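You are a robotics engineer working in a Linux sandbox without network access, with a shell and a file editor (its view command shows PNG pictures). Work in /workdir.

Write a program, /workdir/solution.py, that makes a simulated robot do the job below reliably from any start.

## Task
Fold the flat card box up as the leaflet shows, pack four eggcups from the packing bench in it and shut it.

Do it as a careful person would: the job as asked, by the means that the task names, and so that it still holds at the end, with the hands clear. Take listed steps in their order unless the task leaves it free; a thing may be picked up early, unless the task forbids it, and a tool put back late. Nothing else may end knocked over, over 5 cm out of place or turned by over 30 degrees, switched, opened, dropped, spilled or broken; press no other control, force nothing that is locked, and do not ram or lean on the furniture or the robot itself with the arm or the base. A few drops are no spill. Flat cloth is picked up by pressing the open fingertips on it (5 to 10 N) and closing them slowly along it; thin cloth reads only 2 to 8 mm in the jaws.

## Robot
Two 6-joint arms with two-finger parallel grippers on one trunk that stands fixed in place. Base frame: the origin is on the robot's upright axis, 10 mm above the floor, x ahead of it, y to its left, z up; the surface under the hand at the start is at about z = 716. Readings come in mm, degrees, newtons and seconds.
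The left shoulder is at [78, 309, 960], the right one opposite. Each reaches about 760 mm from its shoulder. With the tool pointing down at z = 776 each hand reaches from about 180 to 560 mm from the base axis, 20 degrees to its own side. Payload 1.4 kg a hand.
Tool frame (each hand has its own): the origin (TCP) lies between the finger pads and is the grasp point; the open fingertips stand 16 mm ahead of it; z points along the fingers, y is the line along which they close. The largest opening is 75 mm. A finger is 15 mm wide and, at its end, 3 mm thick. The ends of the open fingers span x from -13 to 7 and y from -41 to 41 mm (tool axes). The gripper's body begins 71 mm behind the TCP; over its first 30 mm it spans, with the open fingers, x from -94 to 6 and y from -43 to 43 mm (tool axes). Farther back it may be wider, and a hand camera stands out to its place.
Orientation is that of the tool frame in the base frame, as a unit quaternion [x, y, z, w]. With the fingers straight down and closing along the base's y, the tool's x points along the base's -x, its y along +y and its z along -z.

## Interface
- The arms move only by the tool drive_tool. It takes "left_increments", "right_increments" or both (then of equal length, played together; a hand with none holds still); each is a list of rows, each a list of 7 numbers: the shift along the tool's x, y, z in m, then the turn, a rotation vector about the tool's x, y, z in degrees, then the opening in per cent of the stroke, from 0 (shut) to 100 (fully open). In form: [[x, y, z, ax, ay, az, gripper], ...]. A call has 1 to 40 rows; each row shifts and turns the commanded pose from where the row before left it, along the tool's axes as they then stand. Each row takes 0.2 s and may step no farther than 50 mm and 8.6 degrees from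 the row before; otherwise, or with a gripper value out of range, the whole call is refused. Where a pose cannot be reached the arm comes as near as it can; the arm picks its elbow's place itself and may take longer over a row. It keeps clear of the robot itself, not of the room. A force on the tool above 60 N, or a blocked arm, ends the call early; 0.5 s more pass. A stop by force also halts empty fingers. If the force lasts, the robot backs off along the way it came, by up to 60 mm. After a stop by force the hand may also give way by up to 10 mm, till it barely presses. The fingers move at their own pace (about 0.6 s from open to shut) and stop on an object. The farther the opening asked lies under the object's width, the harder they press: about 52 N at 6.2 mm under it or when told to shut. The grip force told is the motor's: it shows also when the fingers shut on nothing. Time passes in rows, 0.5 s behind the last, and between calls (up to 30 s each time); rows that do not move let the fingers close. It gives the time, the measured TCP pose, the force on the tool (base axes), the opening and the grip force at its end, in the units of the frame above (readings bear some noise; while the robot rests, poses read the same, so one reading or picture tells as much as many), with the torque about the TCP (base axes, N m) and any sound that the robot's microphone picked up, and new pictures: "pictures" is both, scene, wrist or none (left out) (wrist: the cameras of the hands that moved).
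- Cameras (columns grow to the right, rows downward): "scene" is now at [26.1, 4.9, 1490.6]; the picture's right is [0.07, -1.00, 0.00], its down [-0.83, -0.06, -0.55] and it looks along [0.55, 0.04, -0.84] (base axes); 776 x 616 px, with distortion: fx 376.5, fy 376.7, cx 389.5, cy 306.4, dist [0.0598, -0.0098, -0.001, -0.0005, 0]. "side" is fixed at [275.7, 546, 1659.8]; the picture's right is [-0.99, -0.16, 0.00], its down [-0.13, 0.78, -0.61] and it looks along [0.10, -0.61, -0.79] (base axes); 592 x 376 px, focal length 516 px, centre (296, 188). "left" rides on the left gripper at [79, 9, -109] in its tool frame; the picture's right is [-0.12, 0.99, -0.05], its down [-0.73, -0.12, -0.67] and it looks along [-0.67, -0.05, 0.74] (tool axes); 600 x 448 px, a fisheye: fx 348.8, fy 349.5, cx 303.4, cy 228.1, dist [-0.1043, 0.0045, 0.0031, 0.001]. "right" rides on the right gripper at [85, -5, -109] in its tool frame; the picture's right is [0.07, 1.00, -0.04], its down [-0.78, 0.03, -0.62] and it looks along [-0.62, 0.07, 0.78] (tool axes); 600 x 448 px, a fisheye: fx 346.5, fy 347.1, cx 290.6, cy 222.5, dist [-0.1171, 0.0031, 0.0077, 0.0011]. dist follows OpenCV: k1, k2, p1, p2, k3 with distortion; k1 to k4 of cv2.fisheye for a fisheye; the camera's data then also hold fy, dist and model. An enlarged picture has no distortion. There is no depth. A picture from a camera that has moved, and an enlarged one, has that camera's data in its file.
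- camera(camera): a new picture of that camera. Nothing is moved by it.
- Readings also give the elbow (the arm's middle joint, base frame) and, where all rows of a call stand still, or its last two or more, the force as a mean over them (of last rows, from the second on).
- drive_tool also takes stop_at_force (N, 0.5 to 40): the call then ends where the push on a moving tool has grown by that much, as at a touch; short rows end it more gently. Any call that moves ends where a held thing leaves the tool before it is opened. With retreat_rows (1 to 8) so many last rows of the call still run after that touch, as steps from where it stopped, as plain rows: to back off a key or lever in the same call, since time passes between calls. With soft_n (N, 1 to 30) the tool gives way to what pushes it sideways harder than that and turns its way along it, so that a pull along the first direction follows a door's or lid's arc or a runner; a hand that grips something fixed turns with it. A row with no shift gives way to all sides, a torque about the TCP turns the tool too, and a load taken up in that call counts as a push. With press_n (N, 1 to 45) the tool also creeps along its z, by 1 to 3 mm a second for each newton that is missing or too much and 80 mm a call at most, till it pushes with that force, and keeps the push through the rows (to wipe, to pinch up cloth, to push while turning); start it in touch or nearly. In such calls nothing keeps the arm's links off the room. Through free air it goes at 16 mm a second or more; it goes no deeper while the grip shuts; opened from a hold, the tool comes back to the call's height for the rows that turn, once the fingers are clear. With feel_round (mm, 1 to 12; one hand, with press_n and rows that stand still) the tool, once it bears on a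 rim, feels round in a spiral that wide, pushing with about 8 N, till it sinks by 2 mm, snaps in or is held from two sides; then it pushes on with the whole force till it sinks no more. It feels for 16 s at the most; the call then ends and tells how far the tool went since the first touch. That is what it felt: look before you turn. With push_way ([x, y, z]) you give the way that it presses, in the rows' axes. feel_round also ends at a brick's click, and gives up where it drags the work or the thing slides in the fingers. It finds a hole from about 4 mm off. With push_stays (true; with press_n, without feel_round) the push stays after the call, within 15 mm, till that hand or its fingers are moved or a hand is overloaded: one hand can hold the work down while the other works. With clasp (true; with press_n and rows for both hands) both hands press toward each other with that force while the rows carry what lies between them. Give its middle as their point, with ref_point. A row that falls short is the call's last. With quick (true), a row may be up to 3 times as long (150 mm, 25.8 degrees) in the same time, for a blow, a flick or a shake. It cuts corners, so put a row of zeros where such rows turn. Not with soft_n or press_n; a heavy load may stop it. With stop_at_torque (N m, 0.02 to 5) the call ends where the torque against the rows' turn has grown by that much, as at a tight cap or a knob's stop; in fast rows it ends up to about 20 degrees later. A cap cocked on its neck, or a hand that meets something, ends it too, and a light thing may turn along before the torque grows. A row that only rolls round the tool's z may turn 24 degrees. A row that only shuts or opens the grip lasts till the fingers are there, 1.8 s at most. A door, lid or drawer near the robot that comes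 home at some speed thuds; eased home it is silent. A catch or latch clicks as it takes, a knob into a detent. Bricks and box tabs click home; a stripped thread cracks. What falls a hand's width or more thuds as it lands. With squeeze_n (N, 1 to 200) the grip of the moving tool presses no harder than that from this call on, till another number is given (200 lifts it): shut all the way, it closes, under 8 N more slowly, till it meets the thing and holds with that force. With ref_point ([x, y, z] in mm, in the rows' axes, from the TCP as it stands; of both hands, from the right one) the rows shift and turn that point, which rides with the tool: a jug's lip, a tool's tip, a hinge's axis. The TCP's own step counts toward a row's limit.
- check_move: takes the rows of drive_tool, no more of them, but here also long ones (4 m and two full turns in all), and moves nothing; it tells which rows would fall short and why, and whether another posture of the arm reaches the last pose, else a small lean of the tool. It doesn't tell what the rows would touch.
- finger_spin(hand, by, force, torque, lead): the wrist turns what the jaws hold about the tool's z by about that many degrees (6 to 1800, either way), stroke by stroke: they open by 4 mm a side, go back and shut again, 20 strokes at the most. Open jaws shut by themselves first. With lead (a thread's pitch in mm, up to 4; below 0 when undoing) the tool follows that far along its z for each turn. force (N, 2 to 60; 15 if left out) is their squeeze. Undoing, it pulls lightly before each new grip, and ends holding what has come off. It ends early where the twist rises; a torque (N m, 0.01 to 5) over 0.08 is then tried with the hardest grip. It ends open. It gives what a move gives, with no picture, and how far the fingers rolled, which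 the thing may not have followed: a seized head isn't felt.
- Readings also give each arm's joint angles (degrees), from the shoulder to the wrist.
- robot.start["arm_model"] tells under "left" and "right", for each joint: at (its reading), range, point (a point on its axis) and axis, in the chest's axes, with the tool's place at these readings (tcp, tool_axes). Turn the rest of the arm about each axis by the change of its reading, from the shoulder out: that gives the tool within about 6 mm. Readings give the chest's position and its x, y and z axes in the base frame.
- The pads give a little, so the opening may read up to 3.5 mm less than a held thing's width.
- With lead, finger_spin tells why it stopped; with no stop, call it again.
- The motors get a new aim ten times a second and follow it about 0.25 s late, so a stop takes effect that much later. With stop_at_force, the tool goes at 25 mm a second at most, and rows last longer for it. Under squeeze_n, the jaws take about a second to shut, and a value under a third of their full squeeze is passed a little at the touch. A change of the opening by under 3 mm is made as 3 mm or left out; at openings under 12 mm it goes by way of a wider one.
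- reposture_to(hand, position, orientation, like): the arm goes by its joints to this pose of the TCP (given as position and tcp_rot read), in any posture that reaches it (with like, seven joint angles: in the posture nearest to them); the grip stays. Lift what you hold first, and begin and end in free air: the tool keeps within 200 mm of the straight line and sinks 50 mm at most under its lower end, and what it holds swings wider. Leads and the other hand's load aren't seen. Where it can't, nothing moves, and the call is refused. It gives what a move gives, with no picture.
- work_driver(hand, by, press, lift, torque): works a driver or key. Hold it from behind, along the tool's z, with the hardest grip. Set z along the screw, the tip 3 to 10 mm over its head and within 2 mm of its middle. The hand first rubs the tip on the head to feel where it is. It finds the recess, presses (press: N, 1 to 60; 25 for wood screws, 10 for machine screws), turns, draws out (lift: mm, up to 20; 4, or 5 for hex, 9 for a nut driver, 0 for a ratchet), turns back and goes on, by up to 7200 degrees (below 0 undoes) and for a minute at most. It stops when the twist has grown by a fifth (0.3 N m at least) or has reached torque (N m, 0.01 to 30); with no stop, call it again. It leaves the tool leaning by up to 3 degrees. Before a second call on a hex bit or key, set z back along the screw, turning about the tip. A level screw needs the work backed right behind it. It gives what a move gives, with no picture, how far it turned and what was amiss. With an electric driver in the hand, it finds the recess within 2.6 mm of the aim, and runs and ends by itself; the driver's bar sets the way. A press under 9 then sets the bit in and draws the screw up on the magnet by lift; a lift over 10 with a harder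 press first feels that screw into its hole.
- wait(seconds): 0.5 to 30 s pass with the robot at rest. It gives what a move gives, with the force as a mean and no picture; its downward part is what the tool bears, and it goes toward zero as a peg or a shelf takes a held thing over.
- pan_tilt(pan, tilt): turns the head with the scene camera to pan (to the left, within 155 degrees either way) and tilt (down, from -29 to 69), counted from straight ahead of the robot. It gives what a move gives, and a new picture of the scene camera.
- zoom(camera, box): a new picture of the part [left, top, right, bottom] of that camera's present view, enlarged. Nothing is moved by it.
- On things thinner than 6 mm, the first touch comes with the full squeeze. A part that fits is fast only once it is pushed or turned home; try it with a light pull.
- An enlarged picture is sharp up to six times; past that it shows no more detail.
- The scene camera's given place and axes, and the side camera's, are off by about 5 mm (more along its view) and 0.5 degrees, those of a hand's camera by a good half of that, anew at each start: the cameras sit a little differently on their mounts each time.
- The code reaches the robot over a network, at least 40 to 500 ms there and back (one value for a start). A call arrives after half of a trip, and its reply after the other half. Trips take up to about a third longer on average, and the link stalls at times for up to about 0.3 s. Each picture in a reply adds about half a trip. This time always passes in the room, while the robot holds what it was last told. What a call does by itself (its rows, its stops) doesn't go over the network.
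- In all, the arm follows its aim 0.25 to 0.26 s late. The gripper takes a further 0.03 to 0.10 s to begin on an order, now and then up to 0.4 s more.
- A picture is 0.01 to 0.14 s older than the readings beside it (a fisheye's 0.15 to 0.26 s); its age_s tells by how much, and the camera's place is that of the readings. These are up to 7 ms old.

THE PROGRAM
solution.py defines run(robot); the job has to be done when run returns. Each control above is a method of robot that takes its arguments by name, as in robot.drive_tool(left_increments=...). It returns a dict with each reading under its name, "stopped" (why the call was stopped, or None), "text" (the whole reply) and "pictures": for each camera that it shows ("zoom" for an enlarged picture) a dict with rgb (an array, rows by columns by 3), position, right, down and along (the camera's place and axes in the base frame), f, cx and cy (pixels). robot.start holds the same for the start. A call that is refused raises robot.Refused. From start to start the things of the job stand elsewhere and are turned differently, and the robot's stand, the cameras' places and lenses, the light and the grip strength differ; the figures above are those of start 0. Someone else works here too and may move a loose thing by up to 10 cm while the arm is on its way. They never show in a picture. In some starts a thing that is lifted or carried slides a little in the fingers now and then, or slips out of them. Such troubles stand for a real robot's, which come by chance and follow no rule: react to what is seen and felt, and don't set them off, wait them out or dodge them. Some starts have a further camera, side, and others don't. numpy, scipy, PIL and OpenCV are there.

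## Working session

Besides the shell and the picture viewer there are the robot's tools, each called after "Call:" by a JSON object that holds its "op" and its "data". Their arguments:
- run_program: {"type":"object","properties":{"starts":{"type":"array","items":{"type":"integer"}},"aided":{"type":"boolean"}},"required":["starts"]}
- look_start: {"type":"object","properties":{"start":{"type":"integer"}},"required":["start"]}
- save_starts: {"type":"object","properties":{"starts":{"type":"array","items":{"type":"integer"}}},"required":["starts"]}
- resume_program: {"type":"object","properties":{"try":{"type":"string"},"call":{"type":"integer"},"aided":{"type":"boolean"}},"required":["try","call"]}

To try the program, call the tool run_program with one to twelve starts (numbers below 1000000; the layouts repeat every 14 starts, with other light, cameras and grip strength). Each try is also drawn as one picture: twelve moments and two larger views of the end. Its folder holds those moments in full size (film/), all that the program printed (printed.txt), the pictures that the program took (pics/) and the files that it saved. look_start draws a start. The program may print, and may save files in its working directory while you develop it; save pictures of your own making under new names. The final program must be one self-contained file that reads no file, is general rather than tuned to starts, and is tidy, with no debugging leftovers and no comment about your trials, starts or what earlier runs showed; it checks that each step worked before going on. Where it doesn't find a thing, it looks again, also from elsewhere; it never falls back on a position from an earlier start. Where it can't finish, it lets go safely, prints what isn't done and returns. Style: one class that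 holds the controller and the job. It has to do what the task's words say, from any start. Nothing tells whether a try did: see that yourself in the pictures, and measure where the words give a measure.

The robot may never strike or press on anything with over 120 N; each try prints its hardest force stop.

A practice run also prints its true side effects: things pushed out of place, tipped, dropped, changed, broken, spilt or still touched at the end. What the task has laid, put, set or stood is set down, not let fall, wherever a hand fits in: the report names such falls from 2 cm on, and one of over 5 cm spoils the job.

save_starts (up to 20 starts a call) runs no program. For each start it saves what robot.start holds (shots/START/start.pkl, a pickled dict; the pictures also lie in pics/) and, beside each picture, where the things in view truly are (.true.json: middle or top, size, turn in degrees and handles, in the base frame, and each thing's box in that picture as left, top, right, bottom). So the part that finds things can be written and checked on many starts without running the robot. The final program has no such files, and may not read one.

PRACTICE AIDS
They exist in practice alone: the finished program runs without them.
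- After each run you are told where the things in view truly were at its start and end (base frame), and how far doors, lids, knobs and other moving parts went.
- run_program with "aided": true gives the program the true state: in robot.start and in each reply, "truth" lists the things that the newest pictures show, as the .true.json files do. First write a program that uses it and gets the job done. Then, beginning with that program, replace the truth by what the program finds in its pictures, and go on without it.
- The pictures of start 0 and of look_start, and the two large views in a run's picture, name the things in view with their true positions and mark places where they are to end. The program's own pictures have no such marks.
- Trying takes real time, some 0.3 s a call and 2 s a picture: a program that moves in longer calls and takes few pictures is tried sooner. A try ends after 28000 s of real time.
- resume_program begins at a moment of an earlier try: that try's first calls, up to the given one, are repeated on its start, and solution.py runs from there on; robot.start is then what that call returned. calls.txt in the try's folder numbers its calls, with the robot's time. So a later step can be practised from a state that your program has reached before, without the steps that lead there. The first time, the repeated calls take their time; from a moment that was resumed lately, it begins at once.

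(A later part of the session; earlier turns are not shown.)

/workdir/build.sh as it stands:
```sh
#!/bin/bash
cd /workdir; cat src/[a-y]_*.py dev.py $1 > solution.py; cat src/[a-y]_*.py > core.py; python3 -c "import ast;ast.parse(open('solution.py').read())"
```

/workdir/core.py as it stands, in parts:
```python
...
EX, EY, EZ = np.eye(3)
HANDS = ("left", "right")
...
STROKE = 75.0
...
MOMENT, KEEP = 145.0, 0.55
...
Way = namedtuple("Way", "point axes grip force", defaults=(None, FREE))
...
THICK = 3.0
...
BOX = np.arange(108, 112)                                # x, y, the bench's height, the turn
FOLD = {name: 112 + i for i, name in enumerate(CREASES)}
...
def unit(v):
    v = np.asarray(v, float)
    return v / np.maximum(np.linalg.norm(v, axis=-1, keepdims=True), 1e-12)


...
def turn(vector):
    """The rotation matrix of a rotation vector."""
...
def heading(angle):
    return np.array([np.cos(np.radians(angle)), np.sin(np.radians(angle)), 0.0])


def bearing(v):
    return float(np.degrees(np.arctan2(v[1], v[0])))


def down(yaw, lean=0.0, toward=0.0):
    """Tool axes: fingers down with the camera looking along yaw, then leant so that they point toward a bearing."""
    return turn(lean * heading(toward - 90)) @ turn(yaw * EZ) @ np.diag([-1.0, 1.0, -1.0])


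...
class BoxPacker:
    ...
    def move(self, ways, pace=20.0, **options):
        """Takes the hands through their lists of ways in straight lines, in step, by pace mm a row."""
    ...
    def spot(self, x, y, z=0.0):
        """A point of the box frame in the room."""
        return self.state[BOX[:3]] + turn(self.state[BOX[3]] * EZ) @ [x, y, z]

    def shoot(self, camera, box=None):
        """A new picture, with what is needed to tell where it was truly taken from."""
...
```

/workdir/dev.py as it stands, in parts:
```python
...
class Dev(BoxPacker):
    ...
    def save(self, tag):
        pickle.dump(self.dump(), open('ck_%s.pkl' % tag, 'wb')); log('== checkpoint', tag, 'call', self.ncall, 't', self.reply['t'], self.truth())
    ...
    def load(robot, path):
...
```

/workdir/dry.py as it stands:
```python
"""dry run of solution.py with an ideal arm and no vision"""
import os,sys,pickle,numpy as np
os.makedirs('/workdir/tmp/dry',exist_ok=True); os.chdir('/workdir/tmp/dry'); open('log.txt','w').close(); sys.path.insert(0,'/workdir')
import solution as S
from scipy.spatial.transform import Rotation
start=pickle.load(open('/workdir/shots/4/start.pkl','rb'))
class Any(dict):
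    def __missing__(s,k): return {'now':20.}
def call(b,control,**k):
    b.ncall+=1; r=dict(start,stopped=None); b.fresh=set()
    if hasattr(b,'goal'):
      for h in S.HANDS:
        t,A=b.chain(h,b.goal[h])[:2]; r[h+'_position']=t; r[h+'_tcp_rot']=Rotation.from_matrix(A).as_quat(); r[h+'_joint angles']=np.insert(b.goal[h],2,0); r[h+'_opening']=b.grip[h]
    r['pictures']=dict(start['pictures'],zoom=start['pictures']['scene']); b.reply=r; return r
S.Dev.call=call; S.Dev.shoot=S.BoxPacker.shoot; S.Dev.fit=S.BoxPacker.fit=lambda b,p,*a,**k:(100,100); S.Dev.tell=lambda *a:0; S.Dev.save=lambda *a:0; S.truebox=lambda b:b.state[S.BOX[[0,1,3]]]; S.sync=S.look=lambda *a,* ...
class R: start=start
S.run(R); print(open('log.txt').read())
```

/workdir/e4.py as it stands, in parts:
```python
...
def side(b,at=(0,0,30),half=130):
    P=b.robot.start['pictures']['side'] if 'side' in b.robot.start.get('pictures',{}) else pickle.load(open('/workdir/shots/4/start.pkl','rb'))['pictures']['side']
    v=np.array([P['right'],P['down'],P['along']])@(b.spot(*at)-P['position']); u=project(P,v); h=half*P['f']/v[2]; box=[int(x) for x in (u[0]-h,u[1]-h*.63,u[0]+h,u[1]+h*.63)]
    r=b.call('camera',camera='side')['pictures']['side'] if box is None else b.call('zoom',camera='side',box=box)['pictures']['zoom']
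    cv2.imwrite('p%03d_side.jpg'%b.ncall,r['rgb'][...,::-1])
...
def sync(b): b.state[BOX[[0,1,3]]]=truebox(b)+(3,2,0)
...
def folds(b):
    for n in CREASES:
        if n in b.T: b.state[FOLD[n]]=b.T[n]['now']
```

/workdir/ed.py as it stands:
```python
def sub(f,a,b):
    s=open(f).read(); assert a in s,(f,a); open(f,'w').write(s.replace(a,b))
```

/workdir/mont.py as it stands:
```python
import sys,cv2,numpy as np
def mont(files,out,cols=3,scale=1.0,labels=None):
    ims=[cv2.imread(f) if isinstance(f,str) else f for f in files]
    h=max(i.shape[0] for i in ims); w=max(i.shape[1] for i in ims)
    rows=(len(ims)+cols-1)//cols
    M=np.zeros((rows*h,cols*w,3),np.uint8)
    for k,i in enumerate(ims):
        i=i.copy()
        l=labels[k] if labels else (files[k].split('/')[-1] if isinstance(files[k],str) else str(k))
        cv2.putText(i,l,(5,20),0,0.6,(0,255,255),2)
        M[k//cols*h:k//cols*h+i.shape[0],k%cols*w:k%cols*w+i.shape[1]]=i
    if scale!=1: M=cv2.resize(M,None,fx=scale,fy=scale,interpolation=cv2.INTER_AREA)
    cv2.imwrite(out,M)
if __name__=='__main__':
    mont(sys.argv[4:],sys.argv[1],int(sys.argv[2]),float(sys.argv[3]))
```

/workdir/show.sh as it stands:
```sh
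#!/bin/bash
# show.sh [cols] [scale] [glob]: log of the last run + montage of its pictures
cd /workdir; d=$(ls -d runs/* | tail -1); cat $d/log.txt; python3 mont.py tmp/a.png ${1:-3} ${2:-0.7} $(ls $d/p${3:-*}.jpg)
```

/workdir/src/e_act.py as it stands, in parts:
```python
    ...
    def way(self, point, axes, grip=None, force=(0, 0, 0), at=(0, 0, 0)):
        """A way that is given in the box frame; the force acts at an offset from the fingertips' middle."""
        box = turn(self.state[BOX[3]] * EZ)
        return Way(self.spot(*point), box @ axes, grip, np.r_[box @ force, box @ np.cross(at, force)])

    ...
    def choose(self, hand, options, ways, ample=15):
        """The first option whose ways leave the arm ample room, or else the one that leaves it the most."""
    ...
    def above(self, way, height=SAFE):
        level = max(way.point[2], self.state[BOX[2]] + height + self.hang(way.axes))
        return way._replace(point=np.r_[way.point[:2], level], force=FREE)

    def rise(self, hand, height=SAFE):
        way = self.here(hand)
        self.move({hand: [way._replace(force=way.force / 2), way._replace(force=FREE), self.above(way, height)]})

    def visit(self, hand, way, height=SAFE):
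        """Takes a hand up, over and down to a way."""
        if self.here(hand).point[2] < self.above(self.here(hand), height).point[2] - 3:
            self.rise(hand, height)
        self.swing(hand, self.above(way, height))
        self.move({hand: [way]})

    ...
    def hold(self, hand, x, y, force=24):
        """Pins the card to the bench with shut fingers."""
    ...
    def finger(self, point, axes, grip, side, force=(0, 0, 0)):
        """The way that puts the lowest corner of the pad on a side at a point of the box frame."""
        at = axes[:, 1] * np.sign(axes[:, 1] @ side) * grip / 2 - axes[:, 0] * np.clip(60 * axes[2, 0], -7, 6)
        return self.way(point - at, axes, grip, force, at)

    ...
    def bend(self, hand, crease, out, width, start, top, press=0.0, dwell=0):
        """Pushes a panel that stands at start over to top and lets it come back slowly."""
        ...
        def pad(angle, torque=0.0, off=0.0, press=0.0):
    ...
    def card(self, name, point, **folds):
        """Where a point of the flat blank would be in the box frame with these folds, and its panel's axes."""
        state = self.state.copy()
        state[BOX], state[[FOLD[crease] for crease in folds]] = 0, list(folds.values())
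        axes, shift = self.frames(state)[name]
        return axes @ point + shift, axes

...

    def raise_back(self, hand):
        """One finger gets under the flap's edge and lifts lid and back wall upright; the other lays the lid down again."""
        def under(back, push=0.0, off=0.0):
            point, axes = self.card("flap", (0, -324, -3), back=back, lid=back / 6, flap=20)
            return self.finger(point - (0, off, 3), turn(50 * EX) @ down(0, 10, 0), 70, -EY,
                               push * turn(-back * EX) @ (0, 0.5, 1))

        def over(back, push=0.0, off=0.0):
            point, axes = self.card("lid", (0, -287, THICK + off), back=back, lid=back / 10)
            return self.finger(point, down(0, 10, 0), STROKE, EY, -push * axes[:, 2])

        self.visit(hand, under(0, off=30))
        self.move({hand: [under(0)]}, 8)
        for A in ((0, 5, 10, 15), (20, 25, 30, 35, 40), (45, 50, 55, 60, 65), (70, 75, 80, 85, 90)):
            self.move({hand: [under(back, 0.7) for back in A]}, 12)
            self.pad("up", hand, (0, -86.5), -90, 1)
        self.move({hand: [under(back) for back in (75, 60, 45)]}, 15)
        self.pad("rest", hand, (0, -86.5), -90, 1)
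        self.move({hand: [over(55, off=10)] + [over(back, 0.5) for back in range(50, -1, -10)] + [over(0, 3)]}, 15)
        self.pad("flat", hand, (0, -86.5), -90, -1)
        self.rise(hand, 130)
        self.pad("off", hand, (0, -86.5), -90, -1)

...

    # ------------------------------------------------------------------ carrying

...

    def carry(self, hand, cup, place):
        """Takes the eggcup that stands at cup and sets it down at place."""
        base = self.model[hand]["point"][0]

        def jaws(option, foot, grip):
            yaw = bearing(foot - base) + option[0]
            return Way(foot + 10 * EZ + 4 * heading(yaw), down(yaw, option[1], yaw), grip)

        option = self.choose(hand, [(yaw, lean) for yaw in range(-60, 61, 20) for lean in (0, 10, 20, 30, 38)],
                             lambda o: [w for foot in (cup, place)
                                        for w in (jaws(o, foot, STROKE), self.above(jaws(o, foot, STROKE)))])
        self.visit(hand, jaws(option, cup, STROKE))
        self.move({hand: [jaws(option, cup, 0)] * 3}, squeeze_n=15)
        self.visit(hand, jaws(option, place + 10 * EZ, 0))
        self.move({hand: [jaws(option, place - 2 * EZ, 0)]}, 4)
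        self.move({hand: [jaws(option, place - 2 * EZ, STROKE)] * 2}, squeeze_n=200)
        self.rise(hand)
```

```bash
cd /workdir && ./show.sh 3 0.7
```

```text
363 rim u 5.0 v 40 z 49.4 Fu -0.6 Fv 0.2 Fz -14.0 g 74.8 0 T[393 -10 718 -3 t0] back=6.1? lid=-0.8 flap=103.4 FW=98.7 NW=91.6
367 up u 188.6 v -3 z 47.6 Fu 0.1 Fv 0.4 Fz 0.4 g 0.0 29 T[393 -10 718 -3 t0] back=6.1? lid=-0.9 flap=103.4 FW=98.7 NW=91.6
368 up u 106.5 v -1 z 164.2 Fu -1.1 Fv 0.3 Fz -0.1 g 0.0 28 T[393 -10 718 -3 t0] back=6.1? lid=4.3 flap=103.4 FW=98.6 NW=91.6
369 up u -31.8 v -5 z 191.5 Fu -2.4 Fv 0.4 Fz -1.1 g 0.0 29 T[393 -10 718 -3 t0] back=6.1? lid=12.8 flap=103.4 FW=98.6 NW=91.6
370 up u -54.1 v -5 z 183.9 Fu -3.1 Fv 0.2 Fz -2.0 g 0.0 29 T[393 -10 720 -3 t2] back=6.1? lid=21.1 flap=103.4 FW=98.6 NW=91.6
371 up u -95.9 v -3 z 155.2 Fu -2.6 Fv -0.1 Fz -2.4 g 0.0 29 T[393 -10 720 -3 t1] back=6.1? lid=42.6 flap=103.4 FW=98.6 NW=91.6
372 up u -132.1 v -3 z 101.4 Fu -0.9 Fv -0.1 Fz -0.9 g 0.0 29 T[393 -10 719 -3 t1] back=6.1? lid=70.2 flap=103.3 FW=98.5 NW=91.6
373 up u -139.5 v -3 z 78.8 Fu -1.9 Fv 0.2 Fz -2.1 g 0.0 29 T[393 -10 719 -3 t0] back=6.1? lid=80.2 flap=103.2 FW=98.5 NW=91.6
374 up u -142.4 v -3 z 54.4 Fu -1.5 Fv 0.1 Fz -1.8 g 0.0 28 T[393 -10 718 -3 t0] back=6.1? lid=90.2 flap=103.0 FW=98.5 NW=91.6
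375 up u -141.7 v -4 z 49.3 Fu -0.2 Fv -0.2 Fz -3.2 g 0.0 28 T[393 -10 718 -3 t0] back=6.1? lid=92.3 flap=103.0 FW=98.5 NW=91.5
376 up u -142.0 v -4 z 49.3 Fu 0.0 Fv -0.3 Fz -8.1 g 0.0 29 T[393 -10 718 -3 t0] back=6.1? lid=92.3 flap=103.0 FW=98.5 NW=91.5
377 up u -141.8 v -3 z 49.0 Fu -0.5 Fv -0.3 Fz -15.9 g 0.0 29 T[393 -10 718 -3 t0] back=6.1? lid=92.3 flap=103.1 FW=98.5 NW=91.5
   !! gap 15 trunk 115
379 off u -142.3 v -3 z 97.5 Fu -1.0 Fv -0.1 Fz -0.8 g 0.0 29 T[393 -10 718 -3 t0] back=6.1? lid=78.0 flap=103.0 FW=98.5 NW=91.3
   !! gap 15 trunk 128
381 w r [ 0.2 55.6 97.7] F [-0.   1.2 -1. ] T[394 -11 718 -3 t0] back=6.1? lid=78.1 flap=103.0 FW=98.5 NW=91.3
382 w r [ 0.2 55.6 97.7] F [-0.1  0.9 -0.8] T[394 -11 718 -3 t0] back=6.1? lid=78.1 flap=103.0 FW=98.5 NW=91.3
383 w r [ 0.2 55.6 97.7] F [-0.1  0.9 -0.8] T[394 -11 718 -3 t0] back=6.1? lid=78.1 flap=103.0 FW=98.5 NW=91.3
== checkpoint h call 386 t 951.3 T[394 -11 718 -3 t0] front=89.5 rim=94.3 inner=84.9 back=6.1? lid=78.1 flap=103.0 FS=89.8 FFE=89.6? FBE=85.7? FW=98.5 NS=89.8 NFE=89.6 NBE=85.8? NW=91.3
```

View /workdir/tmp/a.png

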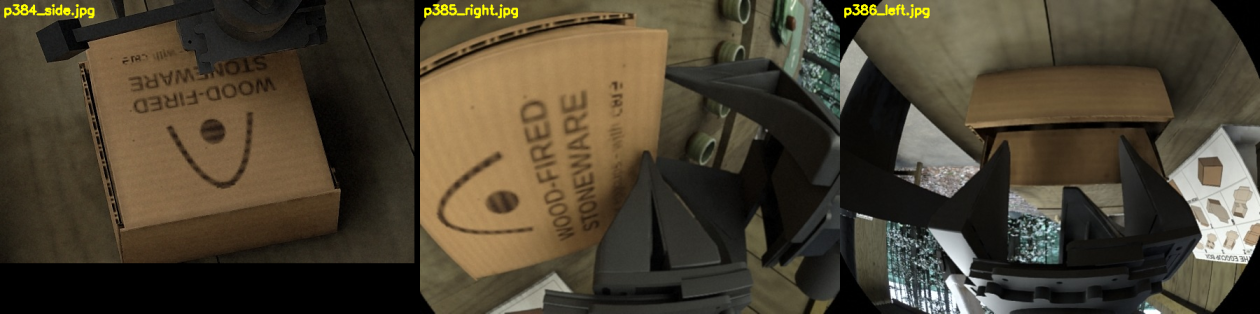

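```bash
cd /workdir && python3 - <<'E'
from ed import sub
s=open('src/e_act.py').read()
i=s.index('    def raise_back(');j=s.index('    # ------------------------------------------------------------------ carrying')
new='''    def raise_back(self):
        """One finger gets under the end of the lid and lifts it until the back wall is upright."""
        flap = self.state[FOLD["flap"]]

        def under(back, push=0.0, off=0.0):
            name, y = ("flap", -324) if flap < 35 else ("lid", -287)
            point, _ = self.card(name, (0, y, -3), back=back, lid=back / 6)
            return self.finger(np.array([0, point[1] - off, max(point[2] - 3, 3)]), turn(50 * EX) @ down(0, 10, 0),
                               70, -EY, push * turn(-back * EX) @ (0, 0.5, 1))

        self.visit("right", under(0, off=45))
        self.move({"right": [under(0)]}, 8)
        self.move({"right": [under(back, 0.7) for back in range(0, 91, 5)]}, 12)
        self.pad("up", "right", (0, -86.5), -90, 1)
        self.move({"right": [under(back) for back in (75, 60, 45, 35)]}, 15)
        self.pad("rest", "right", (0, -86.5), -90, 1)

    def lay_lid(self):
        """The other finger takes the lid back down to the bench."""
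        def over(back, push=0.0, off=0.0):
            point, axes = self.card("lid", (0, -287, THICK + off), back=back, lid=back / 10)
            return self.finger(point, down(0, 10, 0), STROKE, EY, -push * axes[:, 2])

        self.move({"right": [over(55, off=10)] + [over(back, 0.5) for back in range(50, -1, -10)] + [over(0, 3)]}, 15)
        self.move({"right": [over(15, off=5)]})
        self.pad("flat", "right", (0, -86.5), -90, -1)

    def shut_lid(self):
        """The right hand brings the lid over and backs the box; the left one tucks the flap in and presses it home."""
        def behind(angle, push=0.0, brace=0.0, off=0.0):
            back = min(90, angle / 1.15)
            point, axes = self.card("lid", (0, -197, -off), back=back, lid=angle - back)
            force = push * unit(axes[:, 2] * (1, np.interp(angle, (140, 160), (1, 0)), 1)) + brace * EY
            return self.finger(point, turn(np.interp(angle, (90, 163), (55, 36)) * EX) @ down(0, 5, 0), STROKE, EY, force)

        def ahead(y, z, force=(0, 0, 0)):
            return self.way((0, y, z), turn(-50 * EX) @ down(0, 5, 0), 0, force)

        def on_flap(angle, flap, share, off=0.0):
            point, axes = self.card("flap", (0, -324, -2 - off), back=90, lid=angle - 90, flap=flap)
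            force = share * MOMENT / 25 * axes[:, 2]
            return {"left": ahead(*point[1:], force), "right": behind(angle, 1.5, -force[1])}

        def both(steps, pace):
            self.move({hand: [step[hand] for step in steps] for hand in HANDS}, pace)
            self.pad("R", "right", (0, -86.5), -90, 1)
            self.pad("L", "left", (0, 86.5), 90, 1)

        rest, flap = self.state[[FOLD["back"], FOLD["lid"]]].sum(), self.state[FOLD["flap"]]
        self.visit("left", ahead(105, 42))
        self.move({"right": [behind(rest - 15, off=40)], "left": [ahead(91, 42)]})
        steps = []
        for angle in np.linspace(rest, 163, 24):
            push = np.interp(angle, (rest, 100, 115), (0, 1.3, 2.2))
            steps.append({"right": behind(angle, push),
                          "left": ahead(91, 42, -push * np.interp(angle, (110, 160), (1, 0)) * EY)})
        both(steps[:10], 6)
        both(steps[10:17], 6)
        both(steps[17:], 6)
        self.move({"left": [ahead(125, 55), ahead(125, 100), on_flap(163, flap, 0, 10)["left"]]})
        both([on_flap(163, flap + k * (105 - flap), min(1, 0.3 + k)) for k in np.linspace(0, 1, 10)], 5)
        self.shoot("left")
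        both([on_flap(angle, 105, 1) for angle in (166, 169, 171)], 4)
        both([on_flap(171, 88, share) for share in (0.6, 0.3, 0)] + [on_flap(171, 88, 0, 8)], 4)
        self.move({"left": [ahead(90, 95), ahead(55, 90)] + [ahead(55, z, -push * EZ) for z, push in ((75, 0), (55, 8), (53, 12))]}, 6)
        self.pad("home", "left", (0, 86.5), 90, 1)
        for hand in HANDS:
            self.rise(hand)
            self.pad("off", hand, (0, 86.5), 90, 1)

'''
s=s[:i]+new+s[j:]
i=s.index('    def carry(')
s=s[:i]+'''    def carry(self, hand, cup, place):
        """Takes the eggcup that stands at cup and sets it down at place."""
        def jaws(foot, yaw, lean, grip):
            yaw += self.state[BOX[3]]
            return Way(foot + 15 * EZ + (0.5 + 15 * np.tan(np.radians(lean))) * heading(yaw), down(yaw, lean, yaw), grip)

        def ways(foot, grip):
            return lambda option: [jaws(foot, *option, grip), self.above(jaws(foot, *option, grip))]

        yaws = sorted(range(-135, 91, 15), key=lambda yaw: abs(yaw - bearing(cup - self.model[hand]["point"][0])))
        pick = self.choose(hand, [(yaw, lean) for lean in (0, 10, 20, 30, 38) for yaw in yaws], ways(cup, STROKE), 8)
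        put = self.choose(hand, [(yaw, pick[1]) for yaw in (0, -90, -45)], ways(place, 60), 8)
        self.visit(hand, jaws(cup, *pick, STROKE))
        self.move({hand: [jaws(cup, *pick, 0)] * 3}, squeeze_n=15)
        width = self.reply[hand + "_opening"]
        self.visit(hand, jaws(place + 10 * EZ, *put, 0))
        self.move({hand: [jaws(place - 2 * EZ, *put, 0)]}, 4)
        self.move({hand: [jaws(place - 2 * EZ, *put, width + 10)] * 2}, squeeze_n=200)
        self.rise(hand)
'''
open('src/e_act.py','w').write(s)
E
cat > e5.py <<'E'
def main(robot):
    b=Dev.load(robot,'/workdir/runs/049_start4/ck_f.pkl')
    b.watch=('back','lid','flap','far wing','near wing')
    b.rise('left'); sync(b); b.hold('left',0,-175)
    b.bend('right',(77,-215),0,41.6,20,165,6,0.5); folds(b)
    b.bend('right',(-77,-215),180,41.6,20,165,6,0.5); folds(b)
    b.bend('right',(0,-299),-90,40,20,105,0,0); folds(b)
    b.rise('left'); b.hold('left',0,5); sync(b); b.raise_back(); b.rise('left'); folds(b); sync(b)
    z=b.state[BOX[2]]
    for c,p in (((553,268),(36,-38)),((470,304),(-36,-38)),((393,322),(36,34)),((305,321),(-36,34))):
        b.carry('left',np.r_[np.add(c,(3,2)),z],b.spot(*p,3))
    b.shoot('left'); side(b,(0,-50,30),200); folds(b)
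    b.save('g')
E
./build.sh "e4.py e5.py"; python3 dry.py | grep -v Fu
```

```text
   hold -24.0 [-0.  10.7  6.  14.6 10.4 -3.3]
   choose right (1, 20, -40) room 9 arm9
   choose right (-1, 20, -40) room 9 arm9
   choose right (1, 10, 20) room 8 arm8
   hold -24.0 [-0.2  8.2  4.3  9.7 12.7 -3.6]
   choose left (-75, 0) room 9 elbow11
   choose left (-90, 0) room -209 elbow11
Traceback (most recent call last):
  File "/workdir/solution.py", line 1197, in main
    b.carry('left',np.r_[np.add(c,(3,2)),z],b.spot(*p,3))
    ~~~~~~~^^^^^^^^^^^^^^^^^^^^^^^^^^^^^^^^^^^^^^^^^^^^^^
  File "/workdir/solution.py", line 1064, in carry
    self.visit(hand, jaws(place + 10 * EZ, *put, 0))
    ~~~~~~~~~~^^^^^^^^^^^^^^^^^^^^^^^^^^^^^^^^^^^^^^
  File "/workdir/solution.py", line 722, in visit
    self.swing(hand, self.above(way, height))
    ~~~~~~~~~~^^^^^^^^^^^^^^^^^^^^^^^^^^^^^^^
  File "/workdir/solution.py", line 413, in swing
    raise RuntimeError(f"the {hand} hand cannot reach {way.point.round()}")
RuntimeError: the left hand cannot reach [429. -57. 796.]
```

Call:
{"op": "resume_program", "data": {"try": "049_start4", "call": 329, "aided": true}}

```text
start 4: the program ran to its end; ended at 884 s after 39 calls; force stops 0; side effects: cup box lid is still touched; eggcup is still touched; picture: runs/055_start4/film.png
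truly, at the start (base frame, mm): flat card box middle [351.0, -161.0, 718.0], turned 171.0 degrees; eggcup middle [532.0, 34.0, 735.0], turned -174.0 degrees; flat card box inside top [351.0, -163.0, 720.0], turned 171.0 degrees; eggcup middle [316.0, 134.0, 735.0], turned 69.0 degrees; eggcup middle [448.0, 103.0, 735.0], turned 138.0 degrees; eggcup middle [262.0, 31.0, 735.0], turned -32.0 degrees; flat card box right side middle [245.0, -144.0, 718.0], turned to -0.0 degrees (shut 90.0, open 0.0); flat card box inner wall middle [377.0, 7.0, 718.0], turned to -0.0 degrees (shut 90.0, open 0.0); flat card box wall top middle [373.0, -22.0, 718.0], turned to -0.0 degrees (shut 90.0, open 0.0); flat card box right back ear middle [228.0, -255.0, 718.0], turned to 0.0 degrees (shut 90.0, open 0.0); flat card box back wall middle [334.0, -272.0, 718.0], turned to -0.0 degrees (shut 90.0, open 0.0); flat card box right front ear middle [263.0, -33.0, 718.0], turned to -0.0 degrees (shut 90.0, open 0.0); flat card box front wall middle [369.0, -50.0, 718.0], turned to -0.0 degrees (shut 90.0, open 0.0); flat card box left side middle [457.0, -178.0, 718.0], turned to -0.0 degrees (shut 90.0, open 0.0); flat card box left back ear middle [440.0, -288.0, 718.0], turned to 0.0 degrees (shut 90.0, open 0.0); flat card box left front ear middle [474.0, -66.0, 718.0], turned to -0.0 degrees (shut 90.0, open 0.0)
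truly, at the end (base frame, mm): flat card box middle [392.0, -9.0, 718.0], turned 178.0 degrees; eggcup middle [470.0, 304.0, 735.0], turned 160.0 degrees; flat card box inside top [392.0, -11.0, 720.0], turned 178.0 degrees; eggcup middle [393.0, 322.0, 735.0], turned 106.0 degrees; eggcup middle [560.0, 268.0, 798.0], turned -147.0 degrees; eggcup middle [305.0, 321.0, 735.0], turned 25.0 degrees; flat card box lid flap middle [381.0, -263.0, 868.0], turned to 59.5 degrees (shut 90.0, open 0.0); flat card box lid middle [384.0, -201.0, 798.0], turned to 0.3 degrees (shut 90.0, open 0.0); flat card box left lid wing middle [459.0, -195.0, 816.0], turned to 95.7 degrees (shut 90.0, open 0.0); flat card box right lid wing middle [309.0, -189.0, 816.0], turned to 95.1 degrees (shut 90.0, open 0.0); flat card box back wall middle [387.0, -116.0, 734.0], turned to 36.9 degrees (shut 90.0, open 0.0); flat card box left back ear middle [441.0, -97.0, 744.0], turned to 85.9 degrees (shut 90.0, open 0.0); flat card box right back ear middle [335.0, -92.0, 744.0], turned to 86.0 degrees (shut 90.0, open 0.0); flat card box wall top middle [396.0, 74.0, 769.0], turned to 94.4 degrees (shut 90.0, open 0.0); flat card box front wall middle [396.0, 78.0, 744.0], turned to 89.5 degrees (shut 90.0, open 0.0); flat card box inner wall middle [395.0, 71.0, 743.0], turned to 84.8 degrees (shut 90.0, open 0.0)
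truly, parts that move: flat card box right side turns from 90 (shut) to 0 (open) degrees: -0 at the start, -0 to 89.8 on the way, 89.8 at the end; flat card box inner wall turns from 90 (shut) to 0 (open) degrees: -0 at the start, -0 to 84.8 on the way, 84.8 at the end; flat card box wall top turns from 90 (shut) to 0 (open) degrees: -0 at the start, -0 to 94.9 on the way, 94.4 at the end; flat card box right back ear turns from 90 (shut) to 0 (open) degrees: 0 at the start, 0 to 86 on the way, 86 at the end; flat card box back wall turns from 90 (shut) to 0 (open) degrees: -0 at the start, -0 to 90.5 on the way, 36.9 at the end; flat card box right front ear turns from 90 (shut) to 0 (open) degrees: -0 at the start, -0 to 89.6 on the way, 89.6 at the end; flat card box front wall turns from 90 (shut) to 0 (open) degrees: -0 at the start, -0 to 89.5 on the way, 89.5 at the end; flat card box left side turns from 90 (shut) to 0 (open) degrees: -0 at the start, -0 to 89.8 on the way, 89.8 at the end
```

```bash
cd /workdir && ./show.sh 2 0.8 | grep -v 'choose right'
```

```text
   hold -24.0 [-0.2 10.   5.3 12.2  9.1 -2.9]
336 torque 145 u -3.0 v -40 z 30.9 Fu -5.2 Fv -0.2 Fz -0.9 g 51.5 3 T[391 -9 725 -2 t5] back=4.6 lid=0.0 flap=21.6 FW=100.7 NW=18.6
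338 bent u -27.5 v -40 z 6.9 Fu -2.9 Fv -0.4 Fz -8.3 g 51.4 1 T[391 -9 725 -2 t5] back=4.6 lid=0.0 flap=21.6 FW=172.0 NW=18.6
339 off u 13.4 v -39 z 29.8 Fu 0.2 Fv 0.0 Fz -1.7 g 51.0 0 T[391 -9 725 -2 t5] back=4.6 lid=0.0 flap=21.6 FW=95.7 NW=18.6
343 torque 145 u 4.1 v 40 z 30.9 Fu -5.9 Fv -0.1 Fz -3.3 g 51.4 2 T[391 -9 725 -2 t5] back=4.6 lid=0.0 flap=21.6 FW=95.7 NW=88.5
344 torque 179 u -9.9 v 40 z 29.5 Fu -5.4 Fv 0.0 Fz -1.0 g 51.5 2 T[391 -9 725 -2 t5] back=4.6 lid=0.0 flap=21.6 FW=95.7 NW=112.0
346 bent u -31.5 v 40 z 6.6 Fu -1.6 Fv 0.5 Fz -8.8 g 51.2 1 T[391 -9 725 -2 t5] back=4.6 lid=0.0 flap=21.6 FW=95.7 NW=172.0
347 off u 12.5 v 41 z 26.5 Fu 0.4 Fv 0.3 Fz 2.0 g 51.0 0 T[391 -9 725 -2 t5] back=4.6 lid=0.0 flap=21.6 FW=95.7 NW=95.2
351 torque 145 u -10.6 v 20 z 28.8 Fu -4.1 Fv 0.2 Fz -2.2 g 51.4 1 T[391 -9 725 -2 t5] back=4.6 lid=0.0 flap=110.1 FW=95.7 NW=95.1
352 bent u -11.1 v 20 z 28.7 Fu -4.0 Fv 0.3 Fz -2.5 g 51.4 2 T[391 -9 725 -2 t5] back=4.6 lid=0.0 flap=111.2 FW=95.7 NW=95.1
353 off u 27.5 v 20 z 16.8 Fu 0.3 Fv 0.0 Fz 0.3 g 51.0 0 T[391 -9 725 -2 t5] back=4.6 lid=0.0 flap=59.5 FW=95.7 NW=95.1
   hold -24.0 [-0.5  7.9  3.4  7.4 11.8 -3.4]
362 up u -32.2 v -2 z 192.1 Fu -1.3 Fv 0.1 Fz -0.4 g 69.9 1 T[391 -9 718 -2 t0] back=90.5 lid=12.1 flap=59.5 FW=95.7? NW=95.1?
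363 rest u 159.6 v -0 z 120.8 Fu -1.0 Fv 0.8 Fz -0.6 g 69.9 0 T[391 -9 718 -2 t0] back=90.5? lid=0.4 flap=59.5 FW=95.7 NW=95.1?
   choose left (-75, 0) room 9 elbow11
   choose left (-90, 0) room -104 elbow11
Traceback (most recent call last):
  File "solution.py", line 1197, in main
    b.carry('left',np.r_[np.add(c,(3,2)),z],b.spot(*p,3))
    ~~~~~~~^^^^^^^^^^^^^^^^^^^^^^^^^^^^^^^^^^^^^^^^^^^^^^
  File "solution.py", line 1064, in carry
    self.visit(hand, jaws(place + 10 * EZ, *put, 0))
    ~~~~~~~~~~^^^^^^^^^^^^^^^^^^^^^^^^^^^^^^^^^^^^^^
  File "solution.py", line 722, in visit
    self.swing(hand, self.above(way, height))
    ~~~~~~~~~~^^^^^^^^^^^^^^^^^^^^^^^^^^^^^^^
  File "solution.py", line 413, in swing
    raise RuntimeError(f"the {hand} hand cannot reach {way.point.round()}")
RuntimeError: the left hand cannot reach [430. -47. 796.]
ls: cannot access 'runs/055_start4/p*.jpg': No such file or directory
Traceback (most recent call last):
  File "/workdir/mont.py", line 15, in <module>
    mont(sys.argv[4:],sys.argv[1],int(sys.argv[2]),float(sys.argv[3]))
    ~~~~^^^^^^^^^^^^^^^^^^^^^^^^^^^^^^^^^^^^^^^^^^^^^^^^^^^^^^^^^^^^^^
  File "/workdir/mont.py", line 4, in mont
    h=max(i.shape[0] for i in ims); w=max(i.shape[1] for i in ims)
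ValueError: max() iterable argument is empty
```

View /workdir/tmp/a.png

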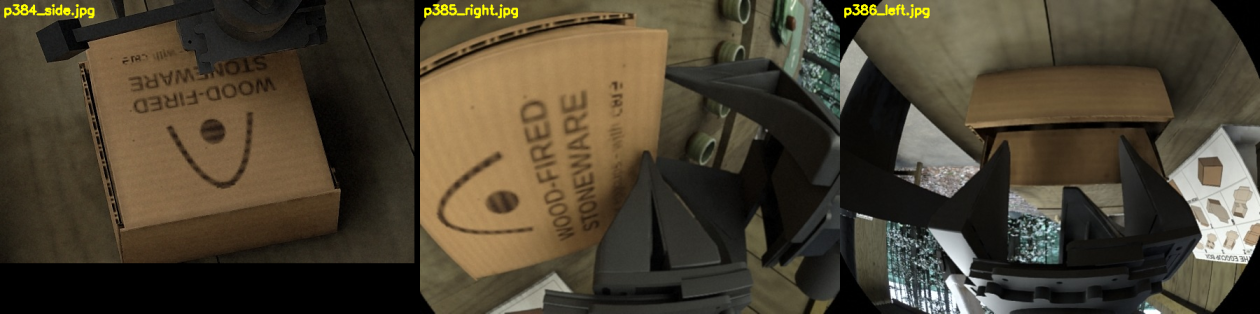

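```bash
cd /workdir && ls && wc -l src/*.py && cat src/a_base.py
```

```text
a1.py
a10.py
a11.py
a12.py
a13.py
a2.py
a3.py
a4.py
a5.py
a6.py
a7.py
a8.py
a9.py
build.sh
cal4.npy
core.py
dev.py
dry.py
e1.py
e2.py
e3.py
e4.py
e5.py
e6.py
ed.py
flat.py
geo.py
lg.sh
lib0.py
log.txt
mont.py
o1.py
o2.py
opt.py
pics
runs
shots
show.sh
solution.py
src
start0
tmp
  199 src/a_base.py
  142 src/b_kin.py
   95 src/c_move.py
  208 src/d_see.py
  423 src/e_act.py
   14 src/f_job.py
 1081 total
"""Fold a flat mailer box as its leaflet shows, pack four eggcups in it and shut it.

Lengths are in mm, angles in degrees, forces in N.  The box frame has its origin on the bench under the
middle of the box's floor, X across the box (away from the robot), Y toward the front wall and Z up.
"""
import re
from collections import namedtuple

import cv2
import numpy as np
from scipy.ndimage import map_coordinates
from scipy.spatial.transform import Rotation

EX, EY, EZ = np.eye(3)
HANDS = ("left", "right")
OTHER = {"left": "right", "right": "left"}

# The arms.
JOINTS = [0, 1, 3, 4, 5, 6]                              # the readings that belong to real joints
STIFFNESS = np.radians([80, 80, 80, 10, 10, 10]) * 1000  # N mm per degree
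FLEX = np.array([0.03, 0.03, 0.06, 0.45, 0.55, 0.55]) / 1000  # degrees per N mm that the readings don't show
LAG = np.array([0.2, 0.7, 0.45, 0.3, 0.33, 0.3])         # how far friction keeps a joint behind its aim
SLACK = (np.r_[LAG, np.zeros(12)],                       # friction, sag and the aim's offset, with their doubt
         np.diag(np.r_[LAG / 2, LAG / 2, 4, 4, 4, 0.5, 0.5, 0.5] ** 2))
TIP = np.array([0.0, 0.0, 16.0])                         # between the fingertips, in the tool frame
STROKE = 75.0
SAFE = 75.0                                              # the height at which a hand clears all things
PRESS, SQUEEZE = 32.0, 11.0
MOMENT, KEEP = 145.0, 0.55

# A place on a hand's way: fingertips, tool axes, opening, and the force and torque to be exerted there.
FREE = np.zeros(6)
Way = namedtuple("Way", "point axes grip force", defaults=(None, FREE))

# The flat blank.  Each panel: parent, a point of its crease, the crease's direction and its outline.
THICK = 3.0
PANELS = {
    "floor": (None, (0, 0), (1, 0), [(-81.5, -86.5), (81.5, -86.5), (81.5, 86.5), (-81.5, 86.5)]),
    "front": ("floor", (0, 86.5), (1, 0), [(-82, 86.5), (82, 86.5), (82, 138), (-82, 138)]),
    "rim": ("front", (0, 138), (1, 0), [(-78.5, 138), (78.5, 138), (78.5, 144.5), (-78.5, 144.5)]),
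    "inner": ("rim", (0, 144.5), (1, 0), [(-78.5, 144.5), (78.5, 144.5), (75.3, 191.4), (61, 191.4), (59.5, 194.2),
                                          (29, 194.2), (27.5, 191.4), (-27.5, 191.4), (-29, 194.2),
                                          (-59.5, 194.2), (-61, 191.4), (-75.3, 191.4)]),
    "back": ("floor", (0, -86.5), (-1, 0), [(81, -86.5), (-81, -86.5), (-81, -137), (81, -137)]),
    "lid": ("back", (0, -137), (-1, 0), [(76.7, -137), (-76.7, -137), (-76.7, -299), (76.7, -299)]),
    "flap": ("lid", (0, -299), (-1, 0), [(71, -299), (-71, -299), (-60, -339), (60, -339)]),
}
for _name, _s in (("far", 1), ("near", -1)):
    for _part, _parent, _pivot, _axis, _outline in (
            ("side", "floor", (81.5, 0), (0, -_s), [(81.5, 83), (81.5, -83), (131.7, -83), (131.7, 83)]),
            ("front ear", _name + " side", (107, 83), (1, 0),
             [(84, 83), (129.7, 83), (129.7, 122), (119.7, 141.4), (84, 141.4)]),
            ("back ear", _name + " side", (107, -83), (-1, 0),
             [(129.7, -83), (84, -83), (84, -141), (119.5, -141), (129.7, -121.5)]),
            ("wing", "lid", (77, -216), (0, -_s), [(77, -143), (77, -290.5), (118.6, -273.7), (118.6, -189),
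                                                   (103, -161), (94, -151), (86, -145.5)])):
        PANELS[f"{_name} {_part}"] = (_parent, (_s * _pivot[0], _pivot[1]), _axis,
                                      [(_s * x, y) for x, y in _outline][::_s])
CREASES = list(PANELS)[1:]
SLOTS = [[(s * x, y) for x, y in [(26.5, 76.5), (26.5, 81.2), (62.2, 81.2), (62.2, 76.5)]][::s] for s in (1, -1)]

MAP_ORIGIN = np.array([120.0, -850.0])                   # the corner of the view of the bench from above

# Where each unknown stands in the estimate.
ARM = {"left": np.arange(0, 45), "right": np.arange(45, 90)}
MOUNT = {"left": np.arange(90, 96), "right": np.arange(96, 102), "scene": np.arange(102, 108)}
BOX = np.arange(108, 112)                                # x, y, the bench's height, the turn
FOLD = {name: 112 + i for i, name in enumerate(CREASES)}
JITTER = 112 + len(CREASES) + np.arange(6)               # what is amiss with one picture's pose alone
UNKNOWNS = JITTER[-1] + 1


def unit(v):
    v = np.asarray(v, float)
    return v / np.maximum(np.linalg.norm(v, axis=-1, keepdims=True), 1e-12)


def skew(v):
    return np.array([[0, -v[2], v[1]], [v[2], 0, -v[0]], [-v[1], v[0], 0]])


def turn(vector):
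    """The rotation matrix of a rotation vector."""
    angle = float(np.sqrt(np.dot(vector, vector)))
    if angle < 1e-9:
        return np.eye(3)
    k, t = skew(np.asarray(vector) / angle), np.radians(angle)
    return np.eye(3) + np.sin(t) * k + (1 - np.cos(t)) * k @ k


def turn_vector(matrix):
    return np.degrees(Rotation.from_matrix(matrix).as_rotvec())


def heading(angle):
    return np.array([np.cos(np.radians(angle)), np.sin(np.radians(angle)), 0.0])


def bearing(v):
    return float(np.degrees(np.arctan2(v[1], v[0])))


def down(yaw, lean=0.0, toward=0.0):
    """Tool axes: fingers down with the camera looking along yaw, then leant so that they point toward a bearing."""
    return turn(lean * heading(toward - 90)) @ turn(yaw * EZ) @ np.diag([-1.0, 1.0, -1.0])


def project(picture, local):
    """The pixels of points that are given in a camera's own axes."""
    x, y, z = np.moveaxis(np.asarray(local, float), -1, 0)
    k = picture.get("dist")
    if picture.get("model") == "fisheye":
        r = np.hypot(x, y) + 1e-9
        t = np.minimum(np.arctan2(r, z), 1.5)
        s = t * (1 + k[0] * t ** 2 + k[1] * t ** 4 + k[2] * t ** 6 + k[3] * t ** 8) / r
        x, y = x * s, y * s
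    else:
        x, y = x / np.maximum(z, 1e-3), y / np.maximum(z, 1e-3)
        if k is not None:
            r = np.minimum(x * x + y * y, 3)
            s = 1 + k[0] * r + k[1] * r ** 2 + k[4] * r ** 3
            x, y = (x * s + 2 * k[2] * x * y + k[3] * (r + 2 * x * x),
                    y * s + 2 * k[3] * x * y + k[2] * (r + 2 * y * y))
    return np.stack([picture["f"] * x + picture["cx"], picture.get("fy", picture["f"]) * y + picture["cy"]], -1)


def sample(image, pixels):
    """An image's values at pixels; NaN outside it."""
    at = [pixels[..., 1], pixels[..., 0]]
    if image.ndim == 2:
        return map_coordinates(image, at, order=1, cval=np.nan)
    return np.stack([map_coordinates(image[..., i], at, order=1, cval=np.nan) for i in range(image.shape[2])], -1)


def branch(name):
    """A panel and all that hang on it."""
    return [name] + [leaf for child in CREASES if PANELS[child][0] == name for leaf in branch(child)]


def chart():
    """A map of the flat blank with two pixels to the mm that holds each panel's number, or -1."""
    image = np.full((1400, 600), -1, np.int32)
    for i, outline in [*enumerate(panel[3] for panel in PANELS.values()), *((-1, slot) for slot in SLOTS)]:
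        cv2.fillPoly(image, [np.int32(np.round(2 * np.add(outline, (150, 350))))], i)
    return image


def panel_at(points, image=chart()):
    column, row = np.clip(np.round(2 * (points[..., :2] + (150, 350))), 0, (599, 1399)).astype(int).T
    return image[row, column]


def edge_samples(name):
    """Points along a flat panel's edges, the way out of it at each, and the crease that lies there, or -1."""
    points, outs = [], []
    for outline in [PANELS[name][3]] + (SLOTS if name == "floor" else []):
        corners = np.array([(*p, THICK / 2) for p in outline])
        for a, b in zip(corners, np.roll(corners, -1, 0)):
            length = np.linalg.norm(b - a)
            for t in np.linspace(3, length - 3, int(length / 6)) if length > 8 else []:
                points.append(a + t * unit(b - a))
                outs.append(np.cross(unit(b - a), EZ))
    points, outs = np.array(points), np.array(outs)
    beyond = panel_at(points + outs)
    return points, outs, np.where(beyond < 0, -1, np.maximum(beyond, list(PANELS).index(name)) - 1)


EDGES = {name: edge_samples(name) for name in PANELS if name != "rim"}


class BoxPacker:
    """The controller of two soft arms, an estimate of arms, cameras and box, and the job itself."""

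    def __init__(self, robot):
        self.robot = robot
        self.reply = robot.start
        self.model = {}
        for hand in HANDS:
            m, chest = robot.start["arm_model"][hand], np.array(robot.start["chest position"])
            self.model[hand] = dict(
                at=np.array(m["at"])[JOINTS], range=np.array(m["range"])[JOINTS],
                point=np.array(m["point"])[JOINTS] + chest, axis=unit(np.array(m["axis"])[JOINTS]),
                tcp=np.array(m["tcp"]) + chest, axes=Rotation.from_matrix(np.array(m["tool_axes"]).T).as_matrix())
        spread = np.full(UNKNOWNS, 0.01)
        for hand in HANDS:
            spread[ARM[hand]] = [2.0] * 6 + [0.1, 0.15, 0.8] + [6.0] * 3 + [0.5] * 3 + ([1.0] * 3 + [0.3] * 3) * 5
            spread[MOUNT[hand]] = [3.0] * 3 + [0.3] * 3
        spread[MOUNT["scene"]] = [5, 5, 10, 0.5, 0.5, 0.5]
        spread[BOX] = [100, 100, 15, 30]
        self.state, self.doubt = np.zeros(UNKNOWNS), np.diag(spread ** 2)
        self.state[BOX[2]] = 724
        self.goal = {hand: self.joints(hand) for hand in HANDS}          # where the joints are meant to be
        self.aim = {hand: self.read_pose(hand) for hand in HANDS}        # the pose that the robot was told
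        self.lead = {hand: np.zeros(6) for hand in HANDS}                # which way each joint last turned
        self.slack = {hand: SLACK for hand in HANDS}
        self.force = {hand: FREE for hand in HANDS}
        self.things = []
        self.grip = {hand: min(STROKE, self.reply[hand + "_opening"]) for hand in HANDS}
```

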